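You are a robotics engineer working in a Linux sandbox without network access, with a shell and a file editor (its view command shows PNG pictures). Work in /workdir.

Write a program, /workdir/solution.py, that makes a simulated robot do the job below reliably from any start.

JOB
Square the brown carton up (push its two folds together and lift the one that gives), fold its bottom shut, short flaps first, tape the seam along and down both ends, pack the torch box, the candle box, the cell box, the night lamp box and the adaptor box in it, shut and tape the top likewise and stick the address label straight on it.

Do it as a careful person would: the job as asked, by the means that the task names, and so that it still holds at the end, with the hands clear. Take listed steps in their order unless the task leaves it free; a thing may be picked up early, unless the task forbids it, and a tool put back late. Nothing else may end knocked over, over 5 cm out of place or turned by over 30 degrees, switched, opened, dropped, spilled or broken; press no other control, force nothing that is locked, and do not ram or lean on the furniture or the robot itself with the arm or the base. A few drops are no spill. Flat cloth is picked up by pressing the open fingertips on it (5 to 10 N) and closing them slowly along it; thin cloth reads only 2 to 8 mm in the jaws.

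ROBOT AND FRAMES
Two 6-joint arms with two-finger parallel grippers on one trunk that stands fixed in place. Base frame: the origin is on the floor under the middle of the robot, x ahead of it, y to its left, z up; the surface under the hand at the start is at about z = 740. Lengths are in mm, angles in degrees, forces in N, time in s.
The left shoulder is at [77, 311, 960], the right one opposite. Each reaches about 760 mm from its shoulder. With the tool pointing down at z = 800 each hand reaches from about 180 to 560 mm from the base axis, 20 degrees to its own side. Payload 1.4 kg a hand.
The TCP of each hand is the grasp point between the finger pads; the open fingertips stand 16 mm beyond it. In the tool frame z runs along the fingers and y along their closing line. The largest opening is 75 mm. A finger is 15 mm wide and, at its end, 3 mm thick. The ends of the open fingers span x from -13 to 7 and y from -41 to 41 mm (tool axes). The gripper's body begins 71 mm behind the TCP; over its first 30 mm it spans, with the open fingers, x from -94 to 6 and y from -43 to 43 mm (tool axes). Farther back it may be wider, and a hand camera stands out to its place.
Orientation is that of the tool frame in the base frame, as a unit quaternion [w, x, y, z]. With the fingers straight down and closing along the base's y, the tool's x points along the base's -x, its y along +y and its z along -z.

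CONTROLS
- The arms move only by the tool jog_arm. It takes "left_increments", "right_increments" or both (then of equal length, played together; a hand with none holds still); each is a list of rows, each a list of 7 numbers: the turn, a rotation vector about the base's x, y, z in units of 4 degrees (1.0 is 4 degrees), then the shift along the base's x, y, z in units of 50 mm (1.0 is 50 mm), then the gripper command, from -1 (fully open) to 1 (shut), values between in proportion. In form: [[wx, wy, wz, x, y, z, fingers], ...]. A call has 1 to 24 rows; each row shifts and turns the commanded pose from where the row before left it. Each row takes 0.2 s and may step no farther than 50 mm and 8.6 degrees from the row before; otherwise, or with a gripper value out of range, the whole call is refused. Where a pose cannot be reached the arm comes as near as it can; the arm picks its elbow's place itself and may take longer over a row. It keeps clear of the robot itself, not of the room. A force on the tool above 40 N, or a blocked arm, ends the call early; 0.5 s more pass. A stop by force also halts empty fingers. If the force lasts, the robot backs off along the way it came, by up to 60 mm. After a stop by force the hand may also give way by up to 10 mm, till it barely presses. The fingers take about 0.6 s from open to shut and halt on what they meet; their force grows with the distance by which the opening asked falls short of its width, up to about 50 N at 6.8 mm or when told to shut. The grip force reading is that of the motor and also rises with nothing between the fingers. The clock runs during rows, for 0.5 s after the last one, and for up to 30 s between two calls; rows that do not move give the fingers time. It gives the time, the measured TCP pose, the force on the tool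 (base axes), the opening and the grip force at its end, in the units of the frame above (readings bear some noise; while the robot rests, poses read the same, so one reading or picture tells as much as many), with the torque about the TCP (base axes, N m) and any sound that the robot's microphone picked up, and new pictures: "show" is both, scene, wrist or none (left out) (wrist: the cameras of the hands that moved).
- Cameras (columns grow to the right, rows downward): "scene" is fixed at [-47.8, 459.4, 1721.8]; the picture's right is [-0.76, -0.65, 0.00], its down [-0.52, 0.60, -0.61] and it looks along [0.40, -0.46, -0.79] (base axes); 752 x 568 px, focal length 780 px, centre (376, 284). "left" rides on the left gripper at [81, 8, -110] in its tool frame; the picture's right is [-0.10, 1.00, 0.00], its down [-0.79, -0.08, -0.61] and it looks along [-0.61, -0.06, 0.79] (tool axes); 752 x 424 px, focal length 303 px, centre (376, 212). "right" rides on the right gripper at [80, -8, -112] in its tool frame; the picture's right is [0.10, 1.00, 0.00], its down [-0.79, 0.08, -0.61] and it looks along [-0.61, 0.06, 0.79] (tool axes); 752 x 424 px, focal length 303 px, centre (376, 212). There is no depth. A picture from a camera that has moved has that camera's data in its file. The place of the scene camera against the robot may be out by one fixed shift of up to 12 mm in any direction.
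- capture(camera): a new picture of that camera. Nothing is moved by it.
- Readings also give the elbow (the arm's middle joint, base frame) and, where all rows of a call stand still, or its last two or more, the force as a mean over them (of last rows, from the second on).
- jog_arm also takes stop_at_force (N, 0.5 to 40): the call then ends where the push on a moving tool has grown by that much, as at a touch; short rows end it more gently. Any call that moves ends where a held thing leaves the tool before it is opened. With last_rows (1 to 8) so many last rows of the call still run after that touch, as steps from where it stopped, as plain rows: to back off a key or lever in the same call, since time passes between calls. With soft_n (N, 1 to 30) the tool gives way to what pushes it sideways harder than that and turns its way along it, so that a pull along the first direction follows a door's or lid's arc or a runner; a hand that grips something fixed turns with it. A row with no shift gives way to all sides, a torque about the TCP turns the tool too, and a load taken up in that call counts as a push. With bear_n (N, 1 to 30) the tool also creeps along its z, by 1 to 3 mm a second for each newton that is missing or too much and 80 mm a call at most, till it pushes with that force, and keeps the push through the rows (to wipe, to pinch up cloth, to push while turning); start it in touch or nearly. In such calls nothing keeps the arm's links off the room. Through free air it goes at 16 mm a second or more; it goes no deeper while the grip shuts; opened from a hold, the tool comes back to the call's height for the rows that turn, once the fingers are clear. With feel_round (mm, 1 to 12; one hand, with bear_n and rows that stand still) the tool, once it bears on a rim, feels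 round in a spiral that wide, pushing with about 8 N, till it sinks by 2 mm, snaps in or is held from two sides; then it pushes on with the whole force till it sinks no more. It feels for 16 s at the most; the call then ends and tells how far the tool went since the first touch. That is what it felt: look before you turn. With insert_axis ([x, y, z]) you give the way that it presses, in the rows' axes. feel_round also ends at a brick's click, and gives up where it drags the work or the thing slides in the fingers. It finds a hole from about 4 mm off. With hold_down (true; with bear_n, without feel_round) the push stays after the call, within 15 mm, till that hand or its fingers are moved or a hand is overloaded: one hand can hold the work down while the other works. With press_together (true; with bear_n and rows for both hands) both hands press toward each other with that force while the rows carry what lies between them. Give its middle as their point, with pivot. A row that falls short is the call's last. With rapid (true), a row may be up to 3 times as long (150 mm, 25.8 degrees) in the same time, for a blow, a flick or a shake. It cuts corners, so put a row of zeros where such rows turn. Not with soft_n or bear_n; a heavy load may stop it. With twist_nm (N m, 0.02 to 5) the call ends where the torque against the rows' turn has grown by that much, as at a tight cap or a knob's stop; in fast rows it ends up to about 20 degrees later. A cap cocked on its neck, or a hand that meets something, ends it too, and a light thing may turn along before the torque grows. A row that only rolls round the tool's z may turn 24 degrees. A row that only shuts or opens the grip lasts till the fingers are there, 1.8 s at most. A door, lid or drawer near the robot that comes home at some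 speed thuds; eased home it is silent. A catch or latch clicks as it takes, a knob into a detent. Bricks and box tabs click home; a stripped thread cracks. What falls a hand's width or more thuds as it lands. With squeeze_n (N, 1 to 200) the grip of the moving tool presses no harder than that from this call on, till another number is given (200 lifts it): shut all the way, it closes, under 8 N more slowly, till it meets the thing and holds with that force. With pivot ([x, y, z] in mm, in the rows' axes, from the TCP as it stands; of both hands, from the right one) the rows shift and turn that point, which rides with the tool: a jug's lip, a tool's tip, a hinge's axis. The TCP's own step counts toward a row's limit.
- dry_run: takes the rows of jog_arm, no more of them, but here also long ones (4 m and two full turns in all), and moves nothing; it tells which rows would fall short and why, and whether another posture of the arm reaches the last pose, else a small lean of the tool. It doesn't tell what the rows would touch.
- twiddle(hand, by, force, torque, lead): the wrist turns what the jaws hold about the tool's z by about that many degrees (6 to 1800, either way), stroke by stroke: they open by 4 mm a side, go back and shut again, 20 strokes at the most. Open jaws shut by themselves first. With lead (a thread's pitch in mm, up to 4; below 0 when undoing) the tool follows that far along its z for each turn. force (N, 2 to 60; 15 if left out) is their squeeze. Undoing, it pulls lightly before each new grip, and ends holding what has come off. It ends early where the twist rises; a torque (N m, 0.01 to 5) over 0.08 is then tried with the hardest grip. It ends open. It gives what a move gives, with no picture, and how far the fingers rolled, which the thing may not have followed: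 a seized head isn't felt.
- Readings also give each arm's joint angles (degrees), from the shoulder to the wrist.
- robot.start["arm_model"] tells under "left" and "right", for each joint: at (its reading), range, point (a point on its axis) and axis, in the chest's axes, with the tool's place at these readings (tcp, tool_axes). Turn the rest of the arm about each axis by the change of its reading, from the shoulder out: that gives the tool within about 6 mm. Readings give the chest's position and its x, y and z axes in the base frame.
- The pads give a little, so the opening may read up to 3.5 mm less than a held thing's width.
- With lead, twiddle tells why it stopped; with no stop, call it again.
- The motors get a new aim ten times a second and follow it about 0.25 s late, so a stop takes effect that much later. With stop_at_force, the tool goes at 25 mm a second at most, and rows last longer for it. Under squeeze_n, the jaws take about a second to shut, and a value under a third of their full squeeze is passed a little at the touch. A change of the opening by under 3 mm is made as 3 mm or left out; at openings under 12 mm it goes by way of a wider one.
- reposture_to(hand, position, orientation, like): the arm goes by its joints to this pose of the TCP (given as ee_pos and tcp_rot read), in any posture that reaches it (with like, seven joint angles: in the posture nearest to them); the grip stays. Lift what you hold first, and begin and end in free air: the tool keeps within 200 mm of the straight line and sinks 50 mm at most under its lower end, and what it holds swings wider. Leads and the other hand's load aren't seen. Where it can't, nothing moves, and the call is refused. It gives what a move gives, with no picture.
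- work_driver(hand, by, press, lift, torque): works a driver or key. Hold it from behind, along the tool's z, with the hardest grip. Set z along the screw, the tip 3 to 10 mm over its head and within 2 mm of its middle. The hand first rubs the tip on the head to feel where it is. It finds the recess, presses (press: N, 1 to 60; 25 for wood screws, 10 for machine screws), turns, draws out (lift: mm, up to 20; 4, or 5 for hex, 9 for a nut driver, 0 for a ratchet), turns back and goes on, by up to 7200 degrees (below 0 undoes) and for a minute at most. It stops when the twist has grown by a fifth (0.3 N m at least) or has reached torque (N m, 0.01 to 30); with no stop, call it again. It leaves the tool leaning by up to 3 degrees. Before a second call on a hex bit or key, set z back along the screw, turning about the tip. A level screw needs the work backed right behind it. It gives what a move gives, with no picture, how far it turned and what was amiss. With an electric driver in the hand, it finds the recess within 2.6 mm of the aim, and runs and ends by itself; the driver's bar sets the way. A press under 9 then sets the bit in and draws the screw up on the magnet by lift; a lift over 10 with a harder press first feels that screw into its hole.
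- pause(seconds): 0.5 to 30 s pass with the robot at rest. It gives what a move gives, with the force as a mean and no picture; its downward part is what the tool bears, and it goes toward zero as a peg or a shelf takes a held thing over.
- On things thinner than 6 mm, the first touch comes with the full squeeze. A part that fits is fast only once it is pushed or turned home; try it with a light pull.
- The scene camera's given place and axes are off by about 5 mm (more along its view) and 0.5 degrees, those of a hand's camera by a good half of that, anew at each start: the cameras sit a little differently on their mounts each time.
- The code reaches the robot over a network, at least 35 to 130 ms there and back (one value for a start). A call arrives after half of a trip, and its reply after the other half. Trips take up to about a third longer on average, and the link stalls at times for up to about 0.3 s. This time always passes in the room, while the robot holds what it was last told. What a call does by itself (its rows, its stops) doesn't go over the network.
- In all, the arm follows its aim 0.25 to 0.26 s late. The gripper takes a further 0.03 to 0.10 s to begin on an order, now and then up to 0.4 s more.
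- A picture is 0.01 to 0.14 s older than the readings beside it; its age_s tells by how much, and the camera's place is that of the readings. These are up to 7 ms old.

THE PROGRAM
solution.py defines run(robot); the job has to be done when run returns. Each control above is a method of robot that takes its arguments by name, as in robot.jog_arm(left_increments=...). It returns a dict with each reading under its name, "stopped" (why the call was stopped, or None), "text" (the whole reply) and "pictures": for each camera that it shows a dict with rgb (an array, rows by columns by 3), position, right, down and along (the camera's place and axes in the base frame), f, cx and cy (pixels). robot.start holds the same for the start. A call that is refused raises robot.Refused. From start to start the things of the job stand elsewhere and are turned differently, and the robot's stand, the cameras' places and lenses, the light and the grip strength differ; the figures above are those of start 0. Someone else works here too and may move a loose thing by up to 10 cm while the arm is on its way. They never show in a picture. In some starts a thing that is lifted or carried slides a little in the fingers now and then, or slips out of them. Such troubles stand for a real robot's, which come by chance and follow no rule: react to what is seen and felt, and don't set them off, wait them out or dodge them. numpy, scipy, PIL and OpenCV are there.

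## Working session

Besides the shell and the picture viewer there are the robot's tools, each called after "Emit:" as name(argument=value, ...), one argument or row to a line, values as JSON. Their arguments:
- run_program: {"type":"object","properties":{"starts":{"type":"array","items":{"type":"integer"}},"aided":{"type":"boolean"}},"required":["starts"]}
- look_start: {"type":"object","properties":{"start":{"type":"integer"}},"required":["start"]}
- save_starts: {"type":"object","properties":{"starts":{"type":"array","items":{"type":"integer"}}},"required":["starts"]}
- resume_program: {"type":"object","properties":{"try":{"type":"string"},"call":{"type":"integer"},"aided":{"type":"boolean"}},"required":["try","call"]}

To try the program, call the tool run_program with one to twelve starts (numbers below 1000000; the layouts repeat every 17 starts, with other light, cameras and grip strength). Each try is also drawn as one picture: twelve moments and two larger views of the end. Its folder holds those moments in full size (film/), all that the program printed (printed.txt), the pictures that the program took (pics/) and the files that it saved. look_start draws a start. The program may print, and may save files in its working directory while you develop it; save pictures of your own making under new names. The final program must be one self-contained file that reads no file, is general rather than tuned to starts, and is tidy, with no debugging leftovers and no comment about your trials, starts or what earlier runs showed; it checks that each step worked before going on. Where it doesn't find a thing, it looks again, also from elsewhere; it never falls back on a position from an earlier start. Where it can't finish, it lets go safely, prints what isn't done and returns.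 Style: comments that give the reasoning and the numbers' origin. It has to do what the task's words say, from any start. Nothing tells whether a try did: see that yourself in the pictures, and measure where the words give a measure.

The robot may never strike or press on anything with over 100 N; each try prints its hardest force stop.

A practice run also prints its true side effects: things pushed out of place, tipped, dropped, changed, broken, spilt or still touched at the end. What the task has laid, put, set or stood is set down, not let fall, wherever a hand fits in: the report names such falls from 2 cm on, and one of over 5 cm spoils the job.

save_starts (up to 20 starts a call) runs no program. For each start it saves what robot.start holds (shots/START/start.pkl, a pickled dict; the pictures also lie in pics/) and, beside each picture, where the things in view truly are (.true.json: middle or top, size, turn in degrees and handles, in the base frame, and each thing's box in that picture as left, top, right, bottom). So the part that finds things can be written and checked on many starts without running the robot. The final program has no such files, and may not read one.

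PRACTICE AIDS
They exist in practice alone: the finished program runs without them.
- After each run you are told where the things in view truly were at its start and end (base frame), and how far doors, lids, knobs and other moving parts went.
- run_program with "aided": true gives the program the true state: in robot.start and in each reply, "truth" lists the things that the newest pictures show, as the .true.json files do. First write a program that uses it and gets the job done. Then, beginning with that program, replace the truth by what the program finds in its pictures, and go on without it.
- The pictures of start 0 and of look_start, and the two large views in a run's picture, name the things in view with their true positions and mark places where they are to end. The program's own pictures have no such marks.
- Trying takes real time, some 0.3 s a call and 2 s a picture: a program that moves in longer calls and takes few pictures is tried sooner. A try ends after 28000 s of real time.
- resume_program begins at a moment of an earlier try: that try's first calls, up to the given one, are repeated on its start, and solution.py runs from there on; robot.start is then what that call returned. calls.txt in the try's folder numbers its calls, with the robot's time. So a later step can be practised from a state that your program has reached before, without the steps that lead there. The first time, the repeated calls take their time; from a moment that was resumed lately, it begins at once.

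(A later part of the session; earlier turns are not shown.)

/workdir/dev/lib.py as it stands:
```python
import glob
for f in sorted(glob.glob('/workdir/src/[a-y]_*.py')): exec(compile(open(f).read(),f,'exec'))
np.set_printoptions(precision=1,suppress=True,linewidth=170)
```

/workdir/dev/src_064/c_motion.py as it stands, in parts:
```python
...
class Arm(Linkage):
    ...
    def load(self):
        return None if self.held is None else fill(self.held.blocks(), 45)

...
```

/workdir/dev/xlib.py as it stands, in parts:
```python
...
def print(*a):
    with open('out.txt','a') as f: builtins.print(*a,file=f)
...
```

```bash
cd /workdir && head -60 /tmp/sim_16.txt; cat src/e_*.py
```

```text
== 0 squaring the carton t=0 cpu=0
  view left 1.00 [-206.9  272.   345.3] [ 51.  26.  70.  57. 120. -19.]
  view right 1.00 [-210.1 -251.7  358.5] [ -6.   2.  98.  52.  98. -50.]
  plan stand the carton [456.5 -42.1 -40.6] risk 0.54
     why risk10:14 | | | | | | | |
  plan stand the carton [457.8  72.  -26.4] risk 0.77
     why risk10:11 | | | | | | | |
  grips torch box 0.03 0.14
  grips candle box 0.03 0.53
  plan move the candle box [  5.3  28.6   1.8   1.  601.6 172.7 -18.4] risk 0.41
     why risk150:173 | | | | | |
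  by left 0
  width 46.0
  grips cell box 0.42 0.16
  grips night lamp box 0.21 0.18
  grips adaptor box 0.54 0.43
  plan square up [ 17.   -2.7  20.2  19.9 -39.9] risk 0.03
   table -0.0 [-0.1  0.   0.1]
   meet [ 0. -0.  2.] [-0.1  0.   0.1]
   meet [-0.  0.  0.] [-0.1  0.   0.1]
   13 [ 0. -0.  0.] 41.8 [-0.  0.  0.] 2.5
   25 [-0. -0.  0.] 41.8 [-0.  0.  0.] 2.5
   36 [ 0. -0.  0.] 41.8 [-0.  0.  0.] 2.5
  view left 1.00 [-217.9  296.1  415.6] [ 55.  16.  75.  53. 134. -37.]
  view right 1.00 [-203.2 -241.9  306.5] [-10.  14.  90.  58.  91. -34.]
  plan stand the carton [457.1 -39.2 -40.3] risk 0.54
     why risk10:14 | | | | | | | |
  plan square up [ 15.2  11.    0.    8.9 -20.6] risk 0.03
   26 [-0.  0. -0.] 41.8 [-0.  0.  0.] 2.5
   38 [-0.  0. -0.] 41.8 [-0.  0.  0.] 2.5
   51 [-0. -0. -0.] 41.8 [-0.  0.  0.] 2.5
   63 [-0.  0. -0.] 43.3 [-0.  0.  0.] 2.5
   75 [-0. -0. -0.] 49.6 [-0.  0.  0.] 2.5
   88 [-0. -0.  0.] 55.6 [-0.  0.  0.] 2.5
   100 [-0.  0.  0.] 61.1 [-0.  0.  0.] 2.5
   112 [-0.  0. -0.] 66.0 [-0.  0.  0.] 2.5
   124 [-0.  0.  0.] 70.2 [-0.  0.  0.] 2.5
   135 [-0.  0.  0.] 73.5 [-0.  0.  0.] 2.5
  view left 1.00 [-191.   247.8  343.8] [ 51.  16.  78.  46. 126. -37.]
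  view right 1.00 [-174.6 -208.7  312. ] [ 16. -10. 113.  30.  99. -60.]
== 1 standing it up t=106 cpu=12
  plan stand the carton [456.1 -40.3 -40.5] risk 0.53
     why risk10:14 | | | | | | | |
  plan carry the carton [ 15.3 -32.7   0.8  14.   10.1] risk 0.02
  by left 1
  view left 1.00 [-224.8  253.5  388.8] [ 64.  -7.  86.  57. 145. -47.]
  view right 1.00 [-226.2 -277.2  391.9] [ 29. -28.  96.  58. 118. -60.]
  plan stand the carton [456.7 -42.2 -40.6] risk 0.53
     why risk10:14 | | | | | | | |
== 2 folding its bottom t=129 cpu=17
  plan fold the flaps [ 12.5  15.6  -7.5 -19.   -4.3 -33.2   3.    8.7  16.8  40.   20.5   4.   34.   -2.6] risk 2.85
     why | | | | | | risk0.05:0 risk0.05:0 | | | | risk2:3 risk2:2
    5 l [ 0.  0. -0.] 0.0 r [ 0.  0. -0.] 0.0
    12 l [-0.  0. -0.] -0.0 r [ 0. -0.  0.] 0.0
    20 l [ 0.  0. -0.] -0.0 r [0. 0. 0.] 0.0
    30 l [ 0.  0. -0.] -0.0 r [0. 0. 0.] 0.0
    42 l [ 0. -0.  0.] -0.0 r [-0. -0. -0.] 0.0
    60 l [-0.  0. -0.] -0.0 r [-0.  0. -0.] 0.0
    76 l [-0.  0.  0.] -0.0 r [-0.  0. -0.] -0.0
    86 l [-0.  0.  0.] -0.0 r [ 0.  0. -0.] 0.0
# ---------------------------------------------------------------------------------------------
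# Planning. A step fixes where the fingertips go; how the hand leans and rolls there is searched
# for. Every near miss adds to a risk, which reaches 1 where something would touch.
# ---------------------------------------------------------------------------------------------

MOST_RISK = 4.0
STRETCHED = 34.0        # with its elbow bent by less, the arm strays from its command
DOWNWARD = vec(0, 0, -1)
FINGER_COUNT = 2 * len(FINGER)
HAND_COUNT = FINGER_COUNT + len(PALM)
UPPER_ARM = slice(HAND_COUNT, HAND_COUNT + len(ARM[0][1]))
ARM_COUNT = HAND_COUNT + sum(len(balls) for _, balls in ARM)


def nearness(gap, scale):
    return np.exp(np.minimum(-np.asarray(gap, float) / scale, 200))


def sparse(balls):
    """Fewer balls for the fingers, enough to keep two arms apart."""
    return np.concatenate([balls[..., :FINGER_COUNT:3, :], balls[..., FINGER_COUNT:, :]], -2)


def near(blocks, balls):
    """Those of the blocks that any of the balls may come close to."""
    low, high = (f(balls[..., :3].reshape(-1, 3), 0) for f in (np.min, np.max))
    return [(pose, half) for pose, half in blocks
            if pose.ndim > 2 or norm(origin(pose) - np.clip(origin(pose), low, high)) < norm(half) + 70]


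def least(risk, low, high, samples=300, rounds=7):
    """The least risk that is found between the bounds, and its row of numbers."""
    row, merit = search(lambda rows: -np.log(risk(rows) + 1e-6), low, high, samples, rounds)
    return np.exp(-merit), row


def choose(risk, low, high, what, samples=300, rounds=7):
    """The least risky row of numbers between the bounds. A poor one is searched for again."""
    found = []
    for effort in (1, 2, 3):
        found.append(least(risk, low, high, samples * effort, rounds * effort))
        value, row = min(found, key=lambda pair: pair[0])
        if value < 0.5 * effort:
            break
    if value > 0.4 or what not in ("move the arm", "look"): log("  plan", what, row, "risk %.2f" % value)  # DEBUG
    if value > 0.4: explain(risk, row)  # DEBUG
    if value > MOST_RISK:
        raise Trouble("no room to " + what)
    return row


def touching(attitude, point, way, opening=0):
    """The pose of this attitude in which the fingertips, coming along `way`, touch the point;
    and where they do, in the tool frame."""
    attitude = shift(-origin(attitude)) @ attitude
    balls = hand_balls(opening)[[0, 2, 5, len(FINGER), len(FINGER) + 2, len(FINGER) + 5]]
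    ahead = rotate(inverse(attitude), way)
    share = np.exp(ahead @ balls[:, :3].T + balls[:, 3])
    mean = share / share.sum(-1, keepdims=True) @ balls
    spot = mean[..., :3] + mean[..., 3:] * ahead
    return shift(point) @ attitude @ shift(-spot), spot


def raised(height):
    return shift(0, 0, height)


def between(start, end, share):
    """The pose that lies this share of the way from one pose to another."""
    turn = twist(np.r_[0, 0, 0, share * rotation_vector(end @ inverse(start))])
    return shift(origin(start) + share * (origin(end) - origin(start))) @ turn @ shift(-origin(start)) @ start


class Planner(Motion):
    """Motion that keeps clear of the things on the table."""

    def __init__(self, robot):
        super().__init__(robot)
        self.things = {}
        self.picked_from = self.gun_home = self.work_pose = self.to_pack = self.label_grip = None

    def blocks(self, *without):
        return [b for name, thing in self.things.items() if name not in without for b in thing.blocks()]

    def carried(self):
        return [(arm.pose @ pose, half) for arm in self.arm.values() if arm.held for pose, half in arm.held.blocks()]

    def balls(self, hand):
        arm = self.arm[hand]
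        return arm.balls(arm.q, arm.width, arm.load)

    def arm_risk(self, balls, blocks, touched=()):
        """The risk for one arm among blocks. Only the fingers may meet those that are `touched`."""
        gap, body = gaps(balls, near(blocks, balls)), gaps(balls[..., FINGER_COUNT:, :], BODY)
        gap[..., HAND_COUNT:ARM_COUNT] -= self.elbow_room
        body[..., UPPER_ARM.start - FINGER_COUNT:UPPER_ARM.stop - FINGER_COUNT] = 100
        gap[..., FINGER_COUNT:] = np.minimum(gap[..., FINGER_COUNT:], body)
        rest = balls[..., FINGER_COUNT:ARM_COUNT, :]
        rest = np.minimum(gaps(rest, touched), rest[..., 2] - rest[..., 3] - TABLE)
        gap[..., FINGER_COUNT:ARM_COUNT] = np.minimum(gap[..., FINGER_COUNT:ARM_COUNT], rest)
        # The scales grow with the error in where each part truly is.
        parts = np.split(gap, [FINGER_COUNT, HAND_COUNT, ARM_COUNT], -1)
        return sum(nearness(p.min(-1), scale) for p, scale in zip(parts, (2, 4, 7, 5)) if p.size)

    def refusal(self, joints, opening, pushes={}, alone=False):
        """The risk that the robot won't go there. It judges the commands, not the true poses."""
        total, balls = 0, []
        for hand, arm in self.arm.items():
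            if hand in joints:
                q = joints[hand] + arm.lead(joints[hand], pushes.get(hand, NO_PUSH))
                balls.append(sparse(np.delete(arm.ideal.balls(q, opening[hand]), UPPER_ARM, -2)))
                total = total + nearness(gaps(balls[-1], BODY).min(-1) - 8, 3) + nearness(arm.ideal.spare(q), 2)
            elif not alone:
                balls.append(sparse(arm.ideal.balls(arm.ideal.joints(arm.command)[0], arm.opening)))
        return total if alone else total + nearness(gap_between(*balls), 4)

    def risk(self, tools, opening, blocks, touched=(), load={}, alone=False, margin=0, pushes={}):
        """The risk with the hands at these poses. A hand that isn't named stays, unless `alone`."""
        opening = opening if isinstance(opening, dict) else dict.fromkeys(tools, opening)
        total, joints, balls = 0, {}, {}
        for hand, tool in tools.items():
            joints[hand], spare = self.arm[hand].joints(tool)
            balls[hand] = self.arm[hand].balls(joints[hand], opening[hand], load.get(hand)) + (0, 0, 0, margin)
            total = total + nearness(spare - 3, 3) + self.arm_risk(balls[hand], blocks, touched)
            total = total + 0.25 * above(-joints[hand][..., 2], -STRETCHED, 5)
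        if not alone:
            pair = [sparse(balls[h] if h in balls else self.balls(h)) for h in HANDS]
            total = total + nearness(gap_between(*pair), 5)
        return total + self.refusal(joints, opening, pushes, alone)

    def way_to(self, hand, end):
        """Joint angles that lead to `end`: on a straight line, or bulging round what is between."""
        arm, blocks, other = self.arm[hand], self.blocks(), sparse(self.balls(OTHER[hand]))
        start, opening, load = arm.q, max(arm.width, arm.opening), arm.load
        ends = arm.balls(np.array([start, end]), opening, load)
        count = int(np.clip(norm(ends[1] - ends[0]).max() / 25, 9, 24))
        share = (1 - cos(np.linspace(0, 180, count + 1)))[:, None] / 2

        def way(bulge):
            hump = np.sqrt(sin(180 * share))
            return start + (end - start) * share + hump * (bulge[..., None, :6] + bulge[..., None, 6:] * (2 * share - 1))

        def room(balls):
            return np.minimum(gaps(balls, near(blocks, balls)), balls[..., 2] - balls[..., 3] - TABLE)

        def risk(bulge):
            q = way(bulge)[..., 1:-1, :]
            balls = arm.balls(q, opening, load)
            # A fast arm strays by 2 cm. Near an end, where it is slow, it only has to gain room.
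            wanted = np.min([np.minimum(room(at) - 6 + 0.2 * norm(balls - at), 24) for at in ends], 0)
            risks = (nearness((room(balls) - wanted).min(-1), 2.5) + self.arm_risk(balls, [])
                     + nearness(gap_between(sparse(balls), other) - min(apart - 10, 25), 4)
                     + self.refusal({hand: q}, {hand: opening}))
            return 0.5 * risks.max(-1) + 0.1 * ((bulge / most) ** 2).sum(-1)

        apart, most = gap_between(sparse(ends), other).min(), np.tile(vec(35, 45, 45, 60, 45, 60), 2)
        if risk(0 * most) < 0.15:
            return way(0 * most)[1:]
        # Cubes make the search try small bulges most.
        row = choose(lambda rows: risk(rows**3 * most), -np.ones(12), np.ones(12), "move the arm", 150, 5)
        return way(row**3 * most)[1:]

    def travel(self, hand, goal, speed=240.0, opening=None):
        """Go to a pose through free air. Fingers that are near something only shut at the end."""
        arm = self.arm[hand]
        opening = arm.opening if opening is None else opening
        if opening > arm.opening or gaps(self.balls(hand)[:FINGER_COUNT], self.blocks()).min() > 30:
            arm.opening = opening
        for _ in range(3):
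            self.relax(hand)
            done = self.follow({hand: self.way_to(hand, arm.joints(goal)[0])}, speed=speed, learn=0.7)
            if done or norm(origin(arm.pose) - origin(goal)) < 20:
                if arm.opening != opening:
                    self.fingers(hand, opening)
                return
        raise Trouble("the arm was stopped on its way")

    def take(self, hand, name, weight=NO_PUSH):
        """From now on the thing rides with the hand; `arm.held` has its pose in the tool frame."""
        arm, thing = self.arm[hand], self.things.pop(name)
        self.picked_from = thing.pose
        arm.holds, arm.held, arm.weight = name, thing.but(pose=inverse(arm.pose) @ thing.pose), weight

    def release(self, hand, opening=FULL_OPENING):
        arm = self.arm[hand]
        self.things[arm.holds] = arm.held.but(pose=grounded(arm.held, levelled(arm.pose @ arm.held.pose)))
        arm.holds, arm.held, arm.weight = None, None, NO_PUSH
        self.fingers(hand, opening)

    def press(self, hand, touch, force, speed=60.0):
        """Bear down with the fingertips; `touch` is what `touching` gives."""
        self.move({hand: touch[0]}, {hand: (vec(0, 0, -force), touch[1])}, speed)
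```

```bash
cd /workdir && cat src/g_*.py; cat src/z_*.py
```

```text
# ---------------------------------------------------------------------------------------------
# Keeping track of things. All are found once; each is measured again just before it is touched.
# ---------------------------------------------------------------------------------------------

# Joint angles from which a hand sees the table. Each joint varies widely, so its error shows.
SURVEY = ((-10, 0, 75, 75, 100, -65), (10, 15, 60, 70, 85, -95), (60, -15, 120, 65, 130, -90),
          (65, 15, 85, 70, 120, -100), (65, 0, 100, 70, 145, 0), (45, 10, 70, 75, 80, 75),
          (65, 20, 75, 55, 105, 105), (0, 20, 95, 45, 30, 100), (-20, -5, 105, 55, 25, 90))
REST = (-20, -10, 90, 76, 62, -42)      # high up and to the side, looking at the middle
# Until the table has been seen, the arms keep above all that could stand on it or beside it.
UNSEEN = [block((500, 0, 790), (700, 1600, 120)), block((760, 0, 880), (400, 1600, 280)),
          block((500, 720, 830), (700, 400, 200)), block((500, -780, 850), (700, 400, 300))]
SLIDES = vec(50, 50, 0, 0, 0, 20)       # how a thing on the table may differ from what is expected
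PROVEN = 0.7                            # a wrongly placed outline meets edges along 0.6 of it at most


def carton_freedom(corner=6.0, flaps=6.0, tilt=0.7):
    return np.r_[50, 50, 2 * tilt, tilt, tilt, 20, corner, np.broadcast_to(flaps, 4), [4 * tilt] * 4]


FLAT = carton_freedom(0, 0, 0)


class Watcher(Planner):
    """A planner that learns from pictures where the things are."""

    def __init__(self, robot):
        super().__init__(robot)
        self.cameras = {name: Camera(name) for name in CAMERA_ERRORS}

    def view(self, name):
        view = View(self.cameras[name], self.robot.capture(camera=name)["pictures"][name], self.arm)
        self.cameras[name].mount = view.mount
        return view

    def rest(self, *hands):
        for hand in hands:
            if np.abs(self.arm[hand].q - REST).max() > 5:
                self.travel(hand, self.arm[hand].tool_pose(REST))
            if not self.arm[hand].anchored:
                self.anchor(hand)

    def table_margin(self, points, pose=None):
        """How far all of the points lie inside the table's edges."""
        local = place_all(inverse(self.things["table"].pose if pose is None else pose), points)
        return (TABLE_SIZE / 2 - np.abs(local))[..., :2].min((-1, -2))

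    def tour(self, again):
        self.things = {"unseen": Thing(np.eye(4), UNSEEN)}
        self.rest(*HANDS)
        views = []
        for hand in HANDS:
            for q in SURVEY:
                self.travel(hand, self.arm[hand].tool_pose(q + again * vec(-8, -3, -2, 0, -8, 0)), opening=0)
                views.append(self.view(hand))
            self.rest(hand)
        return views + [self.view("scene")]

    def calibrate(self, names, views, reaches):
        """Measure these things together with the errors of the arms and cameras."""
        things = fit([self.things[name] for name in names], [FLAT] + [SLIDES] * (len(names) - 1),
                     views, self.blocks("table", *names), reaches, calibrate=True)
        self.things.update(zip(names, things))
        for hand, arm in self.arm.items():
            errors = self.cameras[hand].errors
            arm.base, arm.offset = Linkage(hand, errors[BASE]).base, errors[JOINTS]

    def find_table(self, views):
        """The wall behind it and the floor before it are greyish too, so its edges decide."""
        self.things["board"] = self.locate("board", [board_at(shift(780, 50, BOARD_LEVEL))], views, SLIDES, 300, 30)
        points, board = corners(self.things["carton"].blocks()), origin(self.things["board"].pose)

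        def possible(poses):    # under all but a flap of the carton, with the leaflet on its back half
            return (self.table_margin(points, poses) > -FLAP) & (np.abs(board[0] - origin(poses)[..., 0] - 190) < 85)

        def best(tables):
            return max((fit([table], [SLIDES], views, BODY, (20, 5))[0] for table in tables), key=lambda t: t.proof)

        table = best(find(table_at(shift(570, y, TABLE)), views, (170, 120), 6, possible) for y in (-280, -100, 80))
        poses = table.pose @ shift(np.arange(-420, 421, 35), 0, 0)
        self.things["table"] = best([table] + [table.but(pose=pose) for pose in poses if possible(pose)])

    def survey(self, attempt=0):
        """Find everything. The flat carton, large and of known size, serves as a calibration chart."""
        views = self.tour(attempt)
        for camera in self.cameras.values():
            camera.grey = np.median(np.vstack([v.table_shades() for v in views if v.camera is camera]), 0)
        flat = Carton(np.eye(4)).lying(shift(400, 0, TABLE), 2.0)
        self.things = {"carton": find(flat, views, (220, 300), 60)}
        self.calibrate(["carton"], views, (60, 25, 8, 4))
        self.find_table(views)
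        table = self.things["table"].pose @ shift(0, 0, -TABLE)
        wanted = {"gun": Gun(table @ shift(0, 0, GUN_LEVEL)),
                  "feeder": feeder_at(table @ shift(0, 0, LABEL_LEVEL))}
        wanted.update({name: Box(name, table @ raised(TABLE + size[2] / 2)) for name, size in BOXES.items()})
        for name, thing in wanted.items():
            self.things[name] = self.locate(name, [thing], views, SLIDES, TABLE_SIZE[:2] / 2,
                                            90 if name in BOXES else 45)
        self.calibrate(["carton"] + [name for name in ("gun", "feeder", *BOXES)
                                     if self.things[name].proof > PROVEN], views, (6, 4))
        missing = [name for name, thing in self.things.items() if thing.proof < PROVEN and name != "table"]
        if missing:
            raise Trouble("not found: " + ", ".join(missing))

    def locate(self, name, guesses, views, freedom, reach, turn):
        """The best fitting of the guesses, taken as they are or moved to where their colour shows."""
        others, found, tried = self.blocks(name, "table") + self.carried(), [], []

        def untried(poses):
            return gaps(vec(*origin(poses).T, 0), others + tried) > 10

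        def proof():
            return max([thing.proof for thing in found], default=0)

        for guess in guesses:
            if np.max(reach) < 200 and proof() < 0.85:
                found += [fit([guess], [freedom], views, others, reaches)[0] for reaches in ((7, 4), (20, 7, 4))]
        for enough in (0.85, 0.75, PROVEN, PROVEN):
            spots = []
            for guess in guesses:
                if proof() < enough:
                    rough = find(guess, views, reach, turn, untried)
                    found += fit([rough], [freedom], views, others, (30, 10, 4))
                    spots.append(block(origin(rough.pose), (30, 30, 30)))
            tried += spots
        best = max(found, key=lambda thing: thing.proof)
        if name in BOXES and best.proof < 0.85:     # a shadow or the table's edge may run beside it
            for aside, turned in ((-7, -5), (-7, 5), (7, -5), (7, 5)):
                found += fit([best.but(pose=best.pose @ shift(0, aside, 0) @ rz(turned))], [freedom], views, others, (7, 4))
        return max(found, key=lambda thing: thing.proof)

    def in_sight(self, hand, tools, opening, points, blocks):
        """The share of the points that the hand's camera would see from each of the tool poses."""
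        mount = self.cameras[hand].mount
        eyes = origin(tools @ mount)[..., None, :]
        rays, distances = unit(points - eyes), norm(points - eyes)
        local = rays @ (tools @ mount)[..., :3, :3]
        seen = (np.abs(local[..., :2]) < local[..., 2:] * (1.1, 0.62)).all(-1)    # the picture's edges
        seen &= depth_along(eyes, rays, blocks) > distances
        other = sparse(self.balls(OTHER[hand])) + (0, 0, 0, 15)
        for balls in (move_balls(tools, hand_balls(opening)[:-7] + (0, 0, 0, 4)), other):
            centres = balls[..., :3] - eyes
            along = rays @ np.swapaxes(centres, -1, -2)
            aside = (norm(centres) ** 2 - balls[..., 3] ** 2)[..., None, :] - along**2
            seen &= ~((aside < 0) & (along > 0) & (along < distances[..., None])).any(-1)
        return seen.mean(-1)

    def face(self, hand, points, hiding, distance, elsewhere=False):
        """Take a hand to where its camera sees the points, from about that far."""
        arm, blocks, middle = self.arm[hand], self.blocks(), points.mean(0)
        mount = self.cameras[hand].mount
        bearing, eye = atan2(*(middle - origin(arm.base))[1::-1]), origin(arm.pose @ mount)

        def tools(rows):
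            swing, lean, roll, across, down, far = np.moveaxis(rows, -1, 0)
            target = place(mount, unit(vec(across, down, 1)) * far[..., None] * distance)
            return shift(middle) @ rz(bearing + swing) @ ry(-lean) @ DOWN @ rz(roll) @ shift(-target)

        def risk(rows):
            poses = tools(rows)
            sight = unit(middle - origin(poses @ mount))
            # Seen aslant and from the hand's own side, walls and flaps show their height.
            cost = 2 * (1 - self.in_sight(hand, poses, 0, points, hiding))
            cost += norm(sight - unit(vec(0.45, 0.5 * MIRROR[hand], -0.75))) ** 2
            cost += 0.3 * (rows[:, 5] - 1) ** 2 + 0.03 * norm(arm.joints(poses)[0] - arm.q) / 60
            cost += elsewhere * np.exp(-norm(origin(poses @ mount) - eye) / 100)
            return 0.15 * cost + self.risk({hand: poses}, 0, blocks, margin=25)

        row = choose(risk, (-70, -10, -110, -0.8, -0.55, 0.7), (70, 80, 110, 0.8, 0.1, 1.4), "look", 300, 6)
        log("  view", hand, "%.2f" % self.in_sight(hand, tools(row), 0, points, hiding), origin(tools(row) @ mount) - middle, arm.joints(tools(row))[0].round())  # DEBUG
        self.travel(hand, tools(row), opening=0)

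    def glance(self, name, cameras, freedom=SLIDES, guesses=(), reach=130, turn=45):
        """Measure a thing from where the cameras are now. False if it doesn't show well enough."""
        views = [self.view(camera) for camera in cameras]
        thing = self.locate(name, [self.things[name], *guesses], views, freedom, reach, turn)
        if name == "carton" and freedom[7] >= 10:
            thing, = fit([find_flaps(thing, views)], [freedom], views, self.blocks(name, "table") + self.carried(), (7, 4))
        good = thing.proof > PROVEN and thing.doubt[:2].max() < 3
        judge(self, name, thing)  # DEBUG
        if good:
            self.things[name] = thing
        return good

    def shows(self, colour, points, cameras):
        """The share of the points at which the cameras see this colour."""
        seen = sum(sample(view.map_of(colour), view.project(points) / 2).sum((0, 1)) for view in map(self.view, cameras))
        log("  shows", colour, "%.2f" % (seen[0] / (seen[1] + 1)), seen)  # DEBUG
        return seen[0] / (seen[1] + 1)

    def hover(self, hand, name, pose_for, opening=FULL_OPENING):
        """Go to a pose next to a thing, and make sure that nobody has moved it meanwhile."""
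        planned = self.things[name]
        for _ in range(3):
            before = self.things[name]
            self.travel(hand, pose_for(before), opening=opening)
            seen = self.glance(name, [hand, "scene"])
            if not seen:
                self.look(name, [hand])
            if self.things[name].away_from(planned) > 35:   # the grip has to be planned anew
                break
            if seen and self.things[name].away_from(before) < 12:
                return
        raise Trouble("the %s has been moved" % name)

    def confirm_carton(self):
        """With the hands about to touch the carton, make sure that nobody has moved it meanwhile."""
        before = self.things["carton"]
        if self.glance("carton", CAMERA_ERRORS, carton_freedom(1, 2)) and self.things["carton"].away_from(before) > 12:
            raise Trouble("the carton has been moved")
        self.things["carton"] = before

    def check_hold(self, hand, cameras, noticeable):
        """Measure how the held thing sits in the fingers. It can only slide and turn along the pads."""
        arm, views = self.arm[hand], [self.view(camera) for camera in cameras]
        gripped = arm.held.but(pose=arm.pose @ arm.held.pose, hand=arm.pose)
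        unmoved, seen = (fit([gripped], [vec(5, 1, 5, 0.7, turn, 0.7)], views, self.blocks("table"), reaches)[0]
                         for turn, reaches in ((0.3, (5,)), (6, (20, 8, 4))))
        slid = inverse(arm.pose) @ seen.pose @ inverse(arm.held.pose); log("  held", arm.holds, origin(slid), rotation_vector(slid), seen.away_from(gripped)); judge(self, arm.holds, seen); gripped.proof = unmoved.proof; judge(self, arm.holds, gripped)  # DEBUG
        if unmoved.proof < min(PROVEN, seen.proof - 0.12) and seen.proof > 0.6 and seen.away_from(gripped) > noticeable:
            arm.held.pose = inverse(arm.pose) @ seen.pose
            log("  !! hold corrected")  # DEBUG

    def look(self, name, hands, freedom=SLIDES, guesses=()):
        """Go and measure a thing. If it isn't where it should be, look from elsewhere and wider."""
        thing, hiding = self.things[name], self.blocks(name, "table")
        points = np.random.default_rng(0).permutation(corners(thing.blocks()))[:24]
        distance = 160 + 0.7 * norm(np.ptp(points, axis=0))
        for again in range(4):
            for hand in hands:
                self.face(hand, points, hiding, distance + 50 * again, elsewhere=again > 0)
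            shapes = [*guesses, *thing.tumbled()] if again else guesses
            leaning = np.pad(again * vec(0, 0, 2, 3, 3), (0, len(freedom) - 5))
            if self.glance(name, (*hands, "scene"), freedom + leaning, shapes, 130 + 60 * again**2, 45 + 45 * again):
                return self.things[name]
        raise Trouble("the %s can't be found" % name)

    def drag(self, name):
        """Draw a thing nearer and into the open, with the fingertips on the part to be gripped.
        A row is how far it goes in x and y, and the hand's turn and lean. False if there is no room."""
        thing, others = self.things[name], self.blocks(name)
        pose, half = part = thing.blocks()[0]
        top = origin(raised(100) @ pose)
        top = top + DOWNWARD * depth_along(top, DOWNWARD, [part])

        def way(row):
            return vec(row[..., 0], row[..., 1], 0)

        def touch(row, share, height=0):    # pressed behind its middle, a box does not roll over
            point = top + (0, 0, height) + share * way(row) - 0.3 * half.min() * unit(way(row))
            return touching(rz(row[..., 2]) @ ry(-row[..., 3]) @ DOWN, point, DOWNWARD, 10)

        def risk(hand, rows):
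            now, midway, end = (gaps(move_balls(shift(share * way(rows)), fill([part], 30)), others).min(-1)
                                for share in (0, 0.4, 1))
            total = nearness(end, 25) + 0.3 * nearness(midway - np.minimum(now, 10), 5) + 0.05 * (rows[:, 3] / 20) ** 2
            total = total + 0.5 * nearness(way(rows) @ unit(ARM_BASE[hand] - top), 70)
            total = total + nearness(self.table_margin((top + way(rows))[:, None]) - 20, 10)
            return total + sum(self.risk({hand: touch(rows, share)[0]}, 10, others, alone=True) for share in (0, 1))

        bounds = (-70, -70, -120, -10), (70, 70, 120, 55)
        value, row, hand = min(((*least(partial(risk, hand), *bounds, 500, 9), hand) for hand in HANDS), key=lambda o: o[0])
        log("  drag", name, hand, row, "risk %.2f" % value); explain(partial(risk, hand), row)  # DEBUG
        if value > MOST_RISK or norm(way(row)) < 15:
            return False
        self.rest(OTHER[hand])
        self.travel(hand, touch(row, 0, 30)[0], opening=10)
        self.settle({hand: touch(row, 0, 8)[0]}, 2.5)
        for share, force in ((0, 5), (0.5, 5), (1, 5), (1, 1)):
            pose, spot = touch(row, share)
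            self.move({hand: pose}, {hand: (force * (DOWNWARD + 0.5 * np.sign(share) * unit(way(row))), spot)}, 50)
        self.move({hand: touch(row, 1, 40)[0]}, speed=150)
        thing.pose = shift(way(row)) @ thing.pose
        self.look(name, [hand])
        return True


# ---------------------------------------------------------------------------------------------
# The job.
# ---------------------------------------------------------------------------------------------

# What is to be done, by which step, and how often that may be begun.
STEPS = [("squaring the carton", square_up, 14),
         ("standing it up", stand_up, 8),
         ("folding its bottom", fold_bottom, 4),
         ("taping its bottom", tape_seam, 6),
         ("putting the gun aside", park_gun, 4),
         ("turning the carton over", turn_over, 9),
         *[("packing the " + name, partial(pack_box, name), 8) for name in BOXES],
         ("folding the top", fold_top, 4),
         ("taping the top", tape_seam, 6),
         ("putting the gun aside", park_gun, 4),
         ("putting the gun back", return_gun, 4),
         ("taking the label", take_label, 4),
         ("laying the label on", lay_label, 3),
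         ("pressing the label down", press_label, 2)]


def free_hand(bot, hand):
    """Lay down what a hand still holds, and draw it out of the work."""
    arm = bot.arm[hand]
    bot.relax(hand)
    if arm.held:
        bot.wait(3)     # if it has slipped out, the fingers take this long to shut
    if arm.held and arm.width > 8:
        if arm.holds == "gun":
            put_gun(bot, bot.picked_from)
        else:
            bot.travel(hand, raised(45) @ bot.picked_from @ inverse(arm.held.pose), 150)
            put_box(bot, hand, bot.picked_from, FULL_OPENING)
    elif arm.held:      # it has slipped out, and lies somewhere below
        bot.release(hand)
    elif arm.width > arm.opening + 0.4 and arm.holds != "label":    # it pinches a flap
        bot.fingers(hand, min(arm.width + 25, FULL_OPENING), rows=5)
    bot.move({hand: [arm.pose, raised(25) @ arm.pose @ raised(-35)]})


def let_go(bot):
    """After a trouble, bring both hands to rest. They may be stopped again on the way."""
    for attempt in range(4):
        try:
            for hand in HANDS:
                if bot.arm[hand].held or origin(bot.arm[hand].pose)[2] < TABLE + 300:
                    free_hand(bot, hand)
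            return bot.rest(*HANDS[::(-1) ** attempt])
        except Trouble as trouble:
            log("!! TROUBLE in let_go", trouble)  # DEBUG
            if attempt == 3:
                raise trouble


def perform(bot, step, attempts):
    """Each step begins by looking, so it can be begun again from wherever it went wrong."""
    bot.elbow_room = 0.0
    for attempt in range(attempts):
        try:
            return step(bot, attempt)
        except Trouble as trouble:
            log("!! TROUBLE", trouble); peek(bot)  # DEBUG
            let_go(bot)
            if attempt == attempts - 1:
                raise


def run(robot):
    bot, left_to_do = Watcher(robot), list(STEPS)
    try:
        perform(bot, Watcher.survey, 3)
        while left_to_do:
            perform(bot, *left_to_do[0][1:])
            left_to_do.pop(0)
        bot.rest(*HANDS)
    except (Trouble, robot.Refused) as trouble:
        print("Stopped: %s. Not done: %s." % (trouble, "; ".join(name for name, *_ in left_to_do) or "nothing"))
```

```bash
cd /workdir && cat dev/sim.py dev/simbox.sh; sed -n 1,110p src/h_*.py; sed -n 1,50p src/i_*.py
```

```text
"""offline planning check: python dev/sim.py LAYOUT... [--to N] ; perfect robot, vision = expectation. log in /tmp/sim_N.txt"""
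import sys,time,pickle,json,glob,traceback,builtins
exec(open('/workdir/dev/lib.py').read());exec(compile(open('/workdir/src/z_run.py').read(),'z_run','exec'));exec(open('/workdir/dev/data.py').read());exec('def explain'+open('/workdir/dev/dbg.py').read().split('def explain')[1].split('\n#--')[0])
from multiprocessing import Pool
def log(*a): builtins.print(*[round(float(x),1) if isinstance(x,(float,np.floating)) else x for x in a],file=OUT,flush=True)
peek=judge=lambda *a,**k:None
class R:
    class Refused(Exception): pass
    def __init__(s,st): s.start=st;s.s={k:v for k,v in st.items() if k.startswith(('left_','right_'))};s.s.update(text='heard: rip',stopped=None);s.t=0;s.n=0;s.T={};s.pics=0
    def jog_arm(s,**k):
        for h in HANDS:
            for r in k.get(h+'_increments',[]):
                assert norm(np.array(r[3:6]))<=1 and norm(np.array(r[:3]))*4<=8.6
                s.s[h+'_ee_pos']=np.array(s.s[h+'_ee_pos'])+np.array(r[3:6])*50;s.s[h+'_tcp_rot']=np.roll((Rotation.from_rotvec(np.array(r[:3])*4,degrees=True)*Rotation.from_quat(np.roll(s.s[h+'_tcp_rot'],-1))).as_quat(),1);n=len(k[h+'_increments'])
        s.t+=.6+.2*n;s.n+=1;return dict(s.s)
    def reposture_to(s,**k): return dict(s.s)
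    def pause(s,seconds): s.t+=seconds;return dict(s.s)
def pin_ledge(b,bed,row): b.move({"left":pin(bed,row,0,4)[0]});return 0
Arm.lead=lambda s,q,p:0*q
FRICTION*=0
class W(Watcher):
    def view(s,n): s.robot.pics+=1
    def glance(s,n,c,*a,**k): s.robot.pics+=len(c);return True
    def check_hold(s,h,c,n): s.robot.pics+=len(c)
    def shows(s,*a): return 0
    def read(s,r):
        super().read(r)
        for a in s.arm.values(): a.block=getattr(a,'block',0)*(a.opening<=0);a.width=max(a.opening,a.block)
    def fingers(s,h,o,*a,**k):
        f=sys._getframe(1);s.arm[h].block=0 if o else {'pick_gun':lambda:19,'pick_box':lambda:f.f_locals['box'].size[1]}.get(f.f_code.co_name,lambda:1)()
        return super().fingers(h,o,*a,**k)
    def move(s,poses,*a,**k):
        for h,p in poses.items():
            q,m=s.arm[h].joints(np.reshape(p,(-1,4,4)))
            if m.min()<1: log('!! IK',sys._getframe(1).f_code.co_name,sys._getframe(1).f_lineno,h,q[m.argmin()],m.min())
        return super().move(poses,*a,**k)
def world(i):
    st=pickle.load(open(f'/workdir/shots/{i}/start.pkl','rb'));b=W(R(st))
    for h in HANDS: b.cameras[h].mount=View(b.cameras[h],st['pictures'][h],b.arm).mount
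    P={n:t.pose for n,t in pickle.load(open(f'/tmp/040_start{i}.pkl','rb'))[0].items()} if not os.path.exists(f'/workdir/dev/lay/{i}.pkl') else pickle.load(open(f'/workdir/dev/lay/{i}.pkl','rb'))
    b.things={n:Carton(p,2.) if n=='carton' else Box(n,p) if n in BOXES else Gun(p) if n=='gun' else globals()[n+'_at'](p) for n,p in P.items()};return b
def opt(k,d): return int(sys.argv[sys.argv.index(k)+1]) if k in sys.argv else d
def one(i):
    global OUT;OUT=open(f'/tmp/sim_{i}.txt','w');t0=time.time();k0=opt('--from',0);b=pickle.load(open(f'/tmp/sim_{i}_{k0}.pkl','rb')) if k0 else world(i);end='ok'
    try:
        for k,(n,f,_) in list(enumerate(STEPS))[k0:opt('--to',99)]:
            log('==',k,n,'t=%.0f cpu=%.0f'%(b.robot.t,time.time()-t0));f(b,0);pickle.dump(b,open(f'/tmp/sim_{i}_{k+1}.pkl','wb'))
    except Trouble as e: end=f'{k} {n}: {e}'
    except Exception: end=traceback.format_exc()[-700:]
    L=open(f'/tmp/sim_{i}.txt').read().split('\n');bad=[re.sub(r'\[.*\]','',l).strip()[5:]+' ('+L[j+1].strip()[4:90]+')' if 'plan' in l else l[:90] for j,l in enumerate(L) if '!!' in l or ' risk ' in l and float(l.split()[-1])>opt('--over',8)/10]
    builtins.print(i,end,'sim %.0fs calls %d pics %d cpu %.0fs'%(b.robot.t,b.robot.n,b.robot.pics,time.time()-t0),*['\n     '+x for x in bad],flush=True)
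import re
if __name__=='__main__': Pool(2).map(one,[int(a) for a in sys.argv[1].split(',')],1)
for i in "$@"; do echo -n "$i: "; grep -E "^== (0|5|6|7|8|9|10) |grips|plan move the .* box|drag" /tmp/sim_$i.txt | awk '/^==/{printf "[%s] ",$2;next} /grips/{if ($NF-$(NF-1)>0.1) printf "g:%s %s>%s ",$2,$(NF-1),$NF;next} /drag/{printf "DRAG ";next} {printf "%s(%s) ",$4,$NF}'; echo; done
# ---------------------------------------------------------------------------------------------
# Squaring the carton up. It lies flat on one long wall. The hands push its two folds together,
# and the right one lifts its fold as that gives. Dead flat, the folds are in line and only jam;
# so it is first opened a little with the left hand on the ledge that shows of the lower layer.
# A row is the left hand's (lean, tilt, place) and the right one's (pitch, place).
# ---------------------------------------------------------------------------------------------

LEDGE = -(DEPTH / 2 + FLAP)     # where the lower long flap ends, 4 mm beyond the short one on it
CAGE = 29.5, 51.0               # how far from the fold the fingertips lie on its two walls
BESIDE = 27.0                   # drawn out this far, the lower finger passes the fold by 1 cm
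AJAR = 7.0                      # from this angle on, the folds give to a push
CRACKED = 36.0                  # any wider, and the upper layer meets the hand on the ledge
WALL_STOP = 135.0               # creases spring back by a third, so from here to square
# 20 N let the table's friction take the other hand's push. The tips' sloping end would slide off
# the ledge without a push ahead.
PINNING = vec(4, 0, -20)
SQUARING_BOUNDS = {False: ((17, -35, -20, -10, -42), (24, 15, 35, 45, -30)),    # flat
                   True: ((-15, -25, 0, -10, -42), (45, 25, 0, 45, 20))}        # ajar
SLIDING = (-200, -200, -30), (200, 200, 30)     # how far the carton may first be shifted and turned


def pin(bed, row, ahead, height):
    """Shut fingertips on the ledge, turned by 9 degrees so that their roots clear the rising flaps."""
    attitude = bed @ ry(-row[..., 0]) @ rx(row[..., 1]) @ rz(-99) @ DOWN
    return touching(attitude, place(bed, vec(LEDGE + ahead, row[..., 2], height)), DOWNWARD)


def chock(bed, row, angle, out=0, height=0):
    """Shut fingertips on the table, against the lower fold. They lean away as its wall rises."""
    attitude = bed @ rx(-max(0, angle - 58)) @ ry(-row[..., 0]) @ rz(row[..., 1]) @ DOWN
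    return touching(attitude, place(bed, vec(row[..., 4], LENGTH / 2 + 9 + out, height)), DOWNWARD)


def cage_width(angle):
    """The fingers open with the fold; held still, they would wedge on it."""
    return min(norm(vec(CAGE[1] - CAGE[0] * cos(max(angle, 55)), CAGE[0] * sin(max(angle, 55)))), FULL_OPENING)


def cage(bed, row, angle, out=0):
    """The lower finger lies on the rising wall, the upper one on the wall that it lifts."""
    pitch, along, steep = row[..., 3], row[..., 4], max(angle, 55)
    lean = atan2(CAGE[0] * sin(steep), CAGE[1] - CAGE[0] * cos(steep))
    point = vec(along, CAGE[0] * cos(steep) - LENGTH / 2 - WIDTH * cos(angle) - out * cos(angle / 2),
                max(7 * (angle > AJAR), 2 * CARD + WIDTH * sin(angle) + out * sin(angle / 2) - CAGE[0] * sin(steep)))
    spot = vec(10 * np.tanh(pitch / 5) - 3, -cage_width(angle) / 2, TIP)
    return bed @ shift(point) @ rx(lean) @ ry(-pitch) @ DOWN @ shift(-spot), spot


def crowding(bot, balls):
    """The risk for a carton that takes up these balls. A box only costs the work of moving it."""
    return nearness(gaps(balls, bot.blocks("carton", *BOXES) + BODY).min(-1), 4) + sum(
        0.15 * above(-gaps(balls, bot.things[name].blocks()).min(-1), -12, 6) for name in BOXES if name in bot.things)


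def make_room(bot, balls):
    for name in BOXES:
        if name in bot.things and gaps(balls, bot.things[name].blocks()).min() < 3:
            move_box(bot, name, balls)
            bot.rest("left")


def sweep(carton):
    """Balls that fill what the carton takes up while it is squared, in the frame of its bed.
    The hands push it up to 2 cm ahead."""
    left_hand = [vec(np.linspace(LEDGE, -LEDGE, 7), LENGTH / 2 + 25, 35, 15), vec((-20, 15, 50), LENGTH / 2 + 80, 45, 20)]
    return np.vstack([fill(carton.lying(shift(ahead, 0, 0), angle).blocks(), spacing) for angle, spacing, ahead
                      in ((2, 60, 0), (25, 120, 20), (45, 120, 20), (90, 250, 10), (WALL_STOP, 250, 0))] + left_hand)


def squaring_risk(bot, bed, start, rows):
    others, ajar = bot.blocks("carton"), start > AJAR
    best, play = ((0, 0, 0, 0, -15), (25, 25, 1, 20, 25)) if ajar else ((17, 0, 20, 0, -35), (2, 15, 20, 20, 20))
    total = 0.02 * (((rows[:, :5] - best) / play) ** 2).sum(-1)
    for angle in (start, 50, 100, WALL_STOP) if ajar else (start, 25):
        tools, openings = {"right": cage(bed, rows, angle, BESIDE * (angle == start))[0]}, {"left": 0, "right": cage_width(angle)}
        if angle <= 100:
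            tools["left"] = (chock(bed, rows, angle) if ajar else pin(bed, rows, -12 * (angle == start), CARD))[0]
        walls = [(bed @ pose, half) for pose, half in bot.things["carton"].lying(np.eye(4), angle).blocks()]
        pushes = {"left": (PINNING / (1 + (ajar or angle == start)), vec(0, 0, TIP))}
        total = total + 0.7 * bot.risk(tools, openings, others, walls, alone=angle > 100, pushes=pushes)
    # Afterwards a hand has to get at the flaps, between them and the robot's deck.
    total = total + (not ajar) * nearness(place(bed, (LEDGE, 0, 0))[..., 0] - 242, 10)
    return total + nearness(bot.table_margin(place_all(bed, vec(LEDGE - 12, (-20, 40), 0))), 5)


def slide_carton(bot, goal, room):
    """Draw the flat carton over the table with the fingertips of both hands pressed on it, after
    clearing its way and the balls of `room`."""
    carton = bot.things["carton"]
    bed, flat = carton.bed(), fill(carton.lying(np.eye(4), 2).blocks(), 40)
    step = inverse(bed) @ goal

    def way(share, early):
        """Each of the two shifts and the turn may come early or late, to get round what is near."""
        done = share + early * min(share, 1 - share)
        return bed @ shift(origin(step) * done) @ rz(rotation_vector(step)[2] * done[..., 2])

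    def passing(early):
        return np.concatenate([move_balls(way(share, early), flat) for share in np.linspace(0.2, 0.8, 5)], -2)

    early = least(lambda rows: crowding(bot, passing(rows)) + 0.02 * norm(rows), (-1,) * 3, (1,) * 3, 60, 3)[1]
    make_room(bot, np.vstack([passing(early), room]))

    def touches(rows, share):
        found = {}
        for hand, row in zip(HANDS, np.split(rows, 2, -1)):
            frame = way(share, early) @ shift(row[..., 0], -WIDTH / 2 - 120 * MIRROR[hand], 3 * CARD)
            found[hand] = touching(frame @ rz(row[..., 1]) @ ry(-row[..., 2]) @ DOWN, origin(frame), DOWNWARD, 40)
        return found

# ---------------------------------------------------------------------------------------------
# Taping. The gun is drawn toward the robot: up the far wall, along the seam, down the near wall.
# A stage of that stroke is the roller's middle (along the seam, above the top) and the gun's pitch.
# ---------------------------------------------------------------------------------------------

TOP = DEPTH / 2 + 2                             # the shut flaps' outer face, from the middle
END = LENGTH / 2 + CARD + ROLLER_RADIUS         # the roller's middle when it touches an end wall
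TIP_BACK = 140.0                                # the carton is drawn back by this as it tips over
HOLD = 22.0                                     # newtons; their friction on the table outdoes the gun's push
# The handle is held next to the roll, near the gun's balance point. The arm can make the stroke
# only with its camera over the roll, but can't turn that far to a gun that points away from it.
WORK_GRIP = shift(45, 0, -2) @ DOWN @ rz(180)
PLAIN_GRIP = shift(42, 0, -2) @ ry(-17) @ DOWN      # leaning, it reaches further
PARKING = (240, -640, -140), (520, -150, 120)       # bounds on the gun's place and heading
APPROACH = [(END + 25, 70, 85), (END + 25, 0, 85), (END + 12, -47, 85)]
ROUND_FAR_EDGE = [(END + 2, -12, 85), (END + 2, 12, 80), (104, 18, 75)]
SEAM = [(104, 72), (80, 72), (60, 72), (20, 62), (-25, 55), (-60, 55), (-85, 50), (-103, 45)]
CHANGE_OVER = (60, 12, 72)      # here the left hand makes way for the gun
ROUND_NEAR_EDGE = [(-103, 16, 45), (-END - 10, 16, 45), (-END - 12, -22, 45)]
TEAR_OFF = [(-END - 25, -45, 56), (-END - 35, 20, 75), (-END - 35, 60, 75), (-END - 35, 100, 75)]


def gun_pose(top, along, height, pitch, skew=0, tilt=0):
    return top @ shift(along, 0, height) @ rz(skew) @ rx(tilt) @ ry(pitch) @ rx(90) @ shift(-ROLLER)


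def past_shoulder(pose):
    """How far to the right of the left shoulder the seam of a carton at this pose points. The gun
    is drawn along that line, and from -45 on its handle would meet the left arm."""
    return place(inverse(pose), ARM_BASE["left"])[..., 1]


def work_place(bot, shape):
    """Where to stand a carton of this shape, so that it can be folded and taped; and balls that
    fill the room which it needs there."""
    level, shut = origin(grounded(shape, np.eye(4)))[2], shape.folded(range(4), 90)
    fixed, gun = bot.blocks("carton", *BOXES), fill(Gun(inverse(WORK_GRIP)).blocks(), 45)
    on_flaps = level > TABLE + DEPTH
    room = [block((0, 0, 0), (LENGTH + 20, WIDTH + 20, 40)),
            block((115, 0, 0), (80, WIDTH + 10, 40)) if on_flaps else block((0, 0, 20), (LENGTH + 90, 70, 40))]
    room = np.vstack([move_balls(raised(TABLE + 20 - level), fill(room, 40)), fill(shape.blocks()[1::3], 80)])

    def poses(rows):
        return shift(rows[..., 0], rows[..., 1], level) @ rz(rows[..., 2])

    def risk(rows):
        at = poses(rows)
        # Both arms reach all four flaps best in the middle, with the seam running ahead and right.
        total = 0.1 * (((rows - (425, 15, -32)) / (60, 60, 12)) ** 2).sum(-1) + crowding(bot, move_balls(at, room))
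        total = total + nearness(past_shoulder(at) + 45, 15)
```

```bash
cd /workdir && ls shots/16/pics shots/16; python - <<'E'
import json,glob
f=glob.glob('shots/16/pics/*scene*.true.json')[0]
t=json.load(open(f))
print(json.dumps(t)[:2500])
E
```

```text
shots/16:
pics
start.pkl

shots/16/pics:
000_left.json
000_left.png
000_left.true.json
000_right.json
000_right.png
000_right.true.json
000_scene.json
000_scene.png
000_scene.true.json
{"time_s": 0.0, "things": [{"name": "brown carton", "centre": [510.0, -115.0, 742.0], "size": [220.0, 101.0, 4.0], "yaw": -90.0, "tilt": 0, "foot_top_z": [740.0, 743.0], "box": [332, 331, 403, 350]}, {"name": "torch box", "centre": [398.0, 259.0, 759.0], "size": [125.0, 38.0, 38.0], "yaw": 34.0, "tilt": 0, "foot_top_z": [740.0, 778.0]}, {"name": "brown carton inside", "top": [465.0, -115.0, 818.0], "size": [208.0, 138.0], "yaw": -90.0}, {"name": "candle box", "centre": [586.0, 135.0, 755.0], "size": [130.0, 46.0, 30.0], "yaw": -74.0, "tilt": 0, "foot_top_z": [740.0, 770.0], "box": [248, 350, 300, 445]}, {"name": "cell box", "centre": [710.0, 148.0, 752.0], "size": [68.0, 48.0, 24.0], "yaw": -31.0, "tilt": 0, "foot_top_z": [740.0, 764.0], "box": [151, 353, 214, 413]}, {"name": "night lamp box", "centre": [556.0, 259.0, 760.0], "size": [75.0, 50.0, 40.0], "yaw": 3.0, "tilt": 0, "foot_top_z": [740.0, 780.0], "box": [215, 444, 295, 514]}, {"name": "adaptor box", "centre": [691.0, -37.0, 760.0], "size": [66.0, 50.0, 40.0], "yaw": -101.0, "tilt": 0, "foot_top_z": [740.0, 780.0], "box": [226, 262, 283, 319]}, {"name": "address label", "centre": [730.0, -360.0, 815.0], "size": [76.0, 114.0, 0.0], "yaw": -90.0, "tilt": 0, "foot_top_z": [814.0, 816.0], "box": [269, 126, 348, 159]}, {"name": "leaking battery", "centre": [475.0, 380.0, 771.0],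 "size": [33.0, 33.0, 61.0], "yaw": -90.0, "tilt": 0, "foot_top_z": [740.0, 801.0], "box": [265, 562, 292, 568]}, {"name": "red tape gun", "centre": [539.0, -501.0, 769.0], "size": [307.0, 125.0, 58.0], "yaw": 2.0, "tilt": 0, "foot_top_z": [740.0, 798.0], "handles": [[446.0, -522.0, 769.0]], "box": [363, 103, 523, 169]}, {"name": "lantern hood", "centre": [555.0, 530.0, 874.0], "size": [59.0, 59.0, 32.0], "yaw": -90.0, "tilt": 0, "foot_top_z": [858.0, 890.0]}, {"name": "lantern globe", "centre": [555.0, 530.0, 834.0], "size": [51.0, 51.0, 62.0], "yaw": -90.0, "tilt": 0, "foot_top_z": [803.0, 865.0]}, {"name": "brown carton right bottom flap", "centre": [425.0, -300.0, 744.0], "handles": [[395.0, -276.0, 744.0]], "moves": "turns", "axis": [0.0, 1.0, -0.03], "pivot": [463.0, -300.0, 744.0], "now": -0.0, "shut_open": [90.0, 0.0]}, {"name": "reflector", "centre": [555.0, 530.0, 820.0], "size": [41.0, 41.0, 13.0], "yaw": -90.0, "tilt": 0, "foot_top_z": [814.0, 827.0]}, {"name": "lamp unit", "centre": [555.0, 530.0, 821.0], "size": [51.0, 51.0, 59.0], "yaw": -90.0, "tilt": 0, "foot_top_z": [792.0, 851.0]}, {"name": "screw collar", "cen
```

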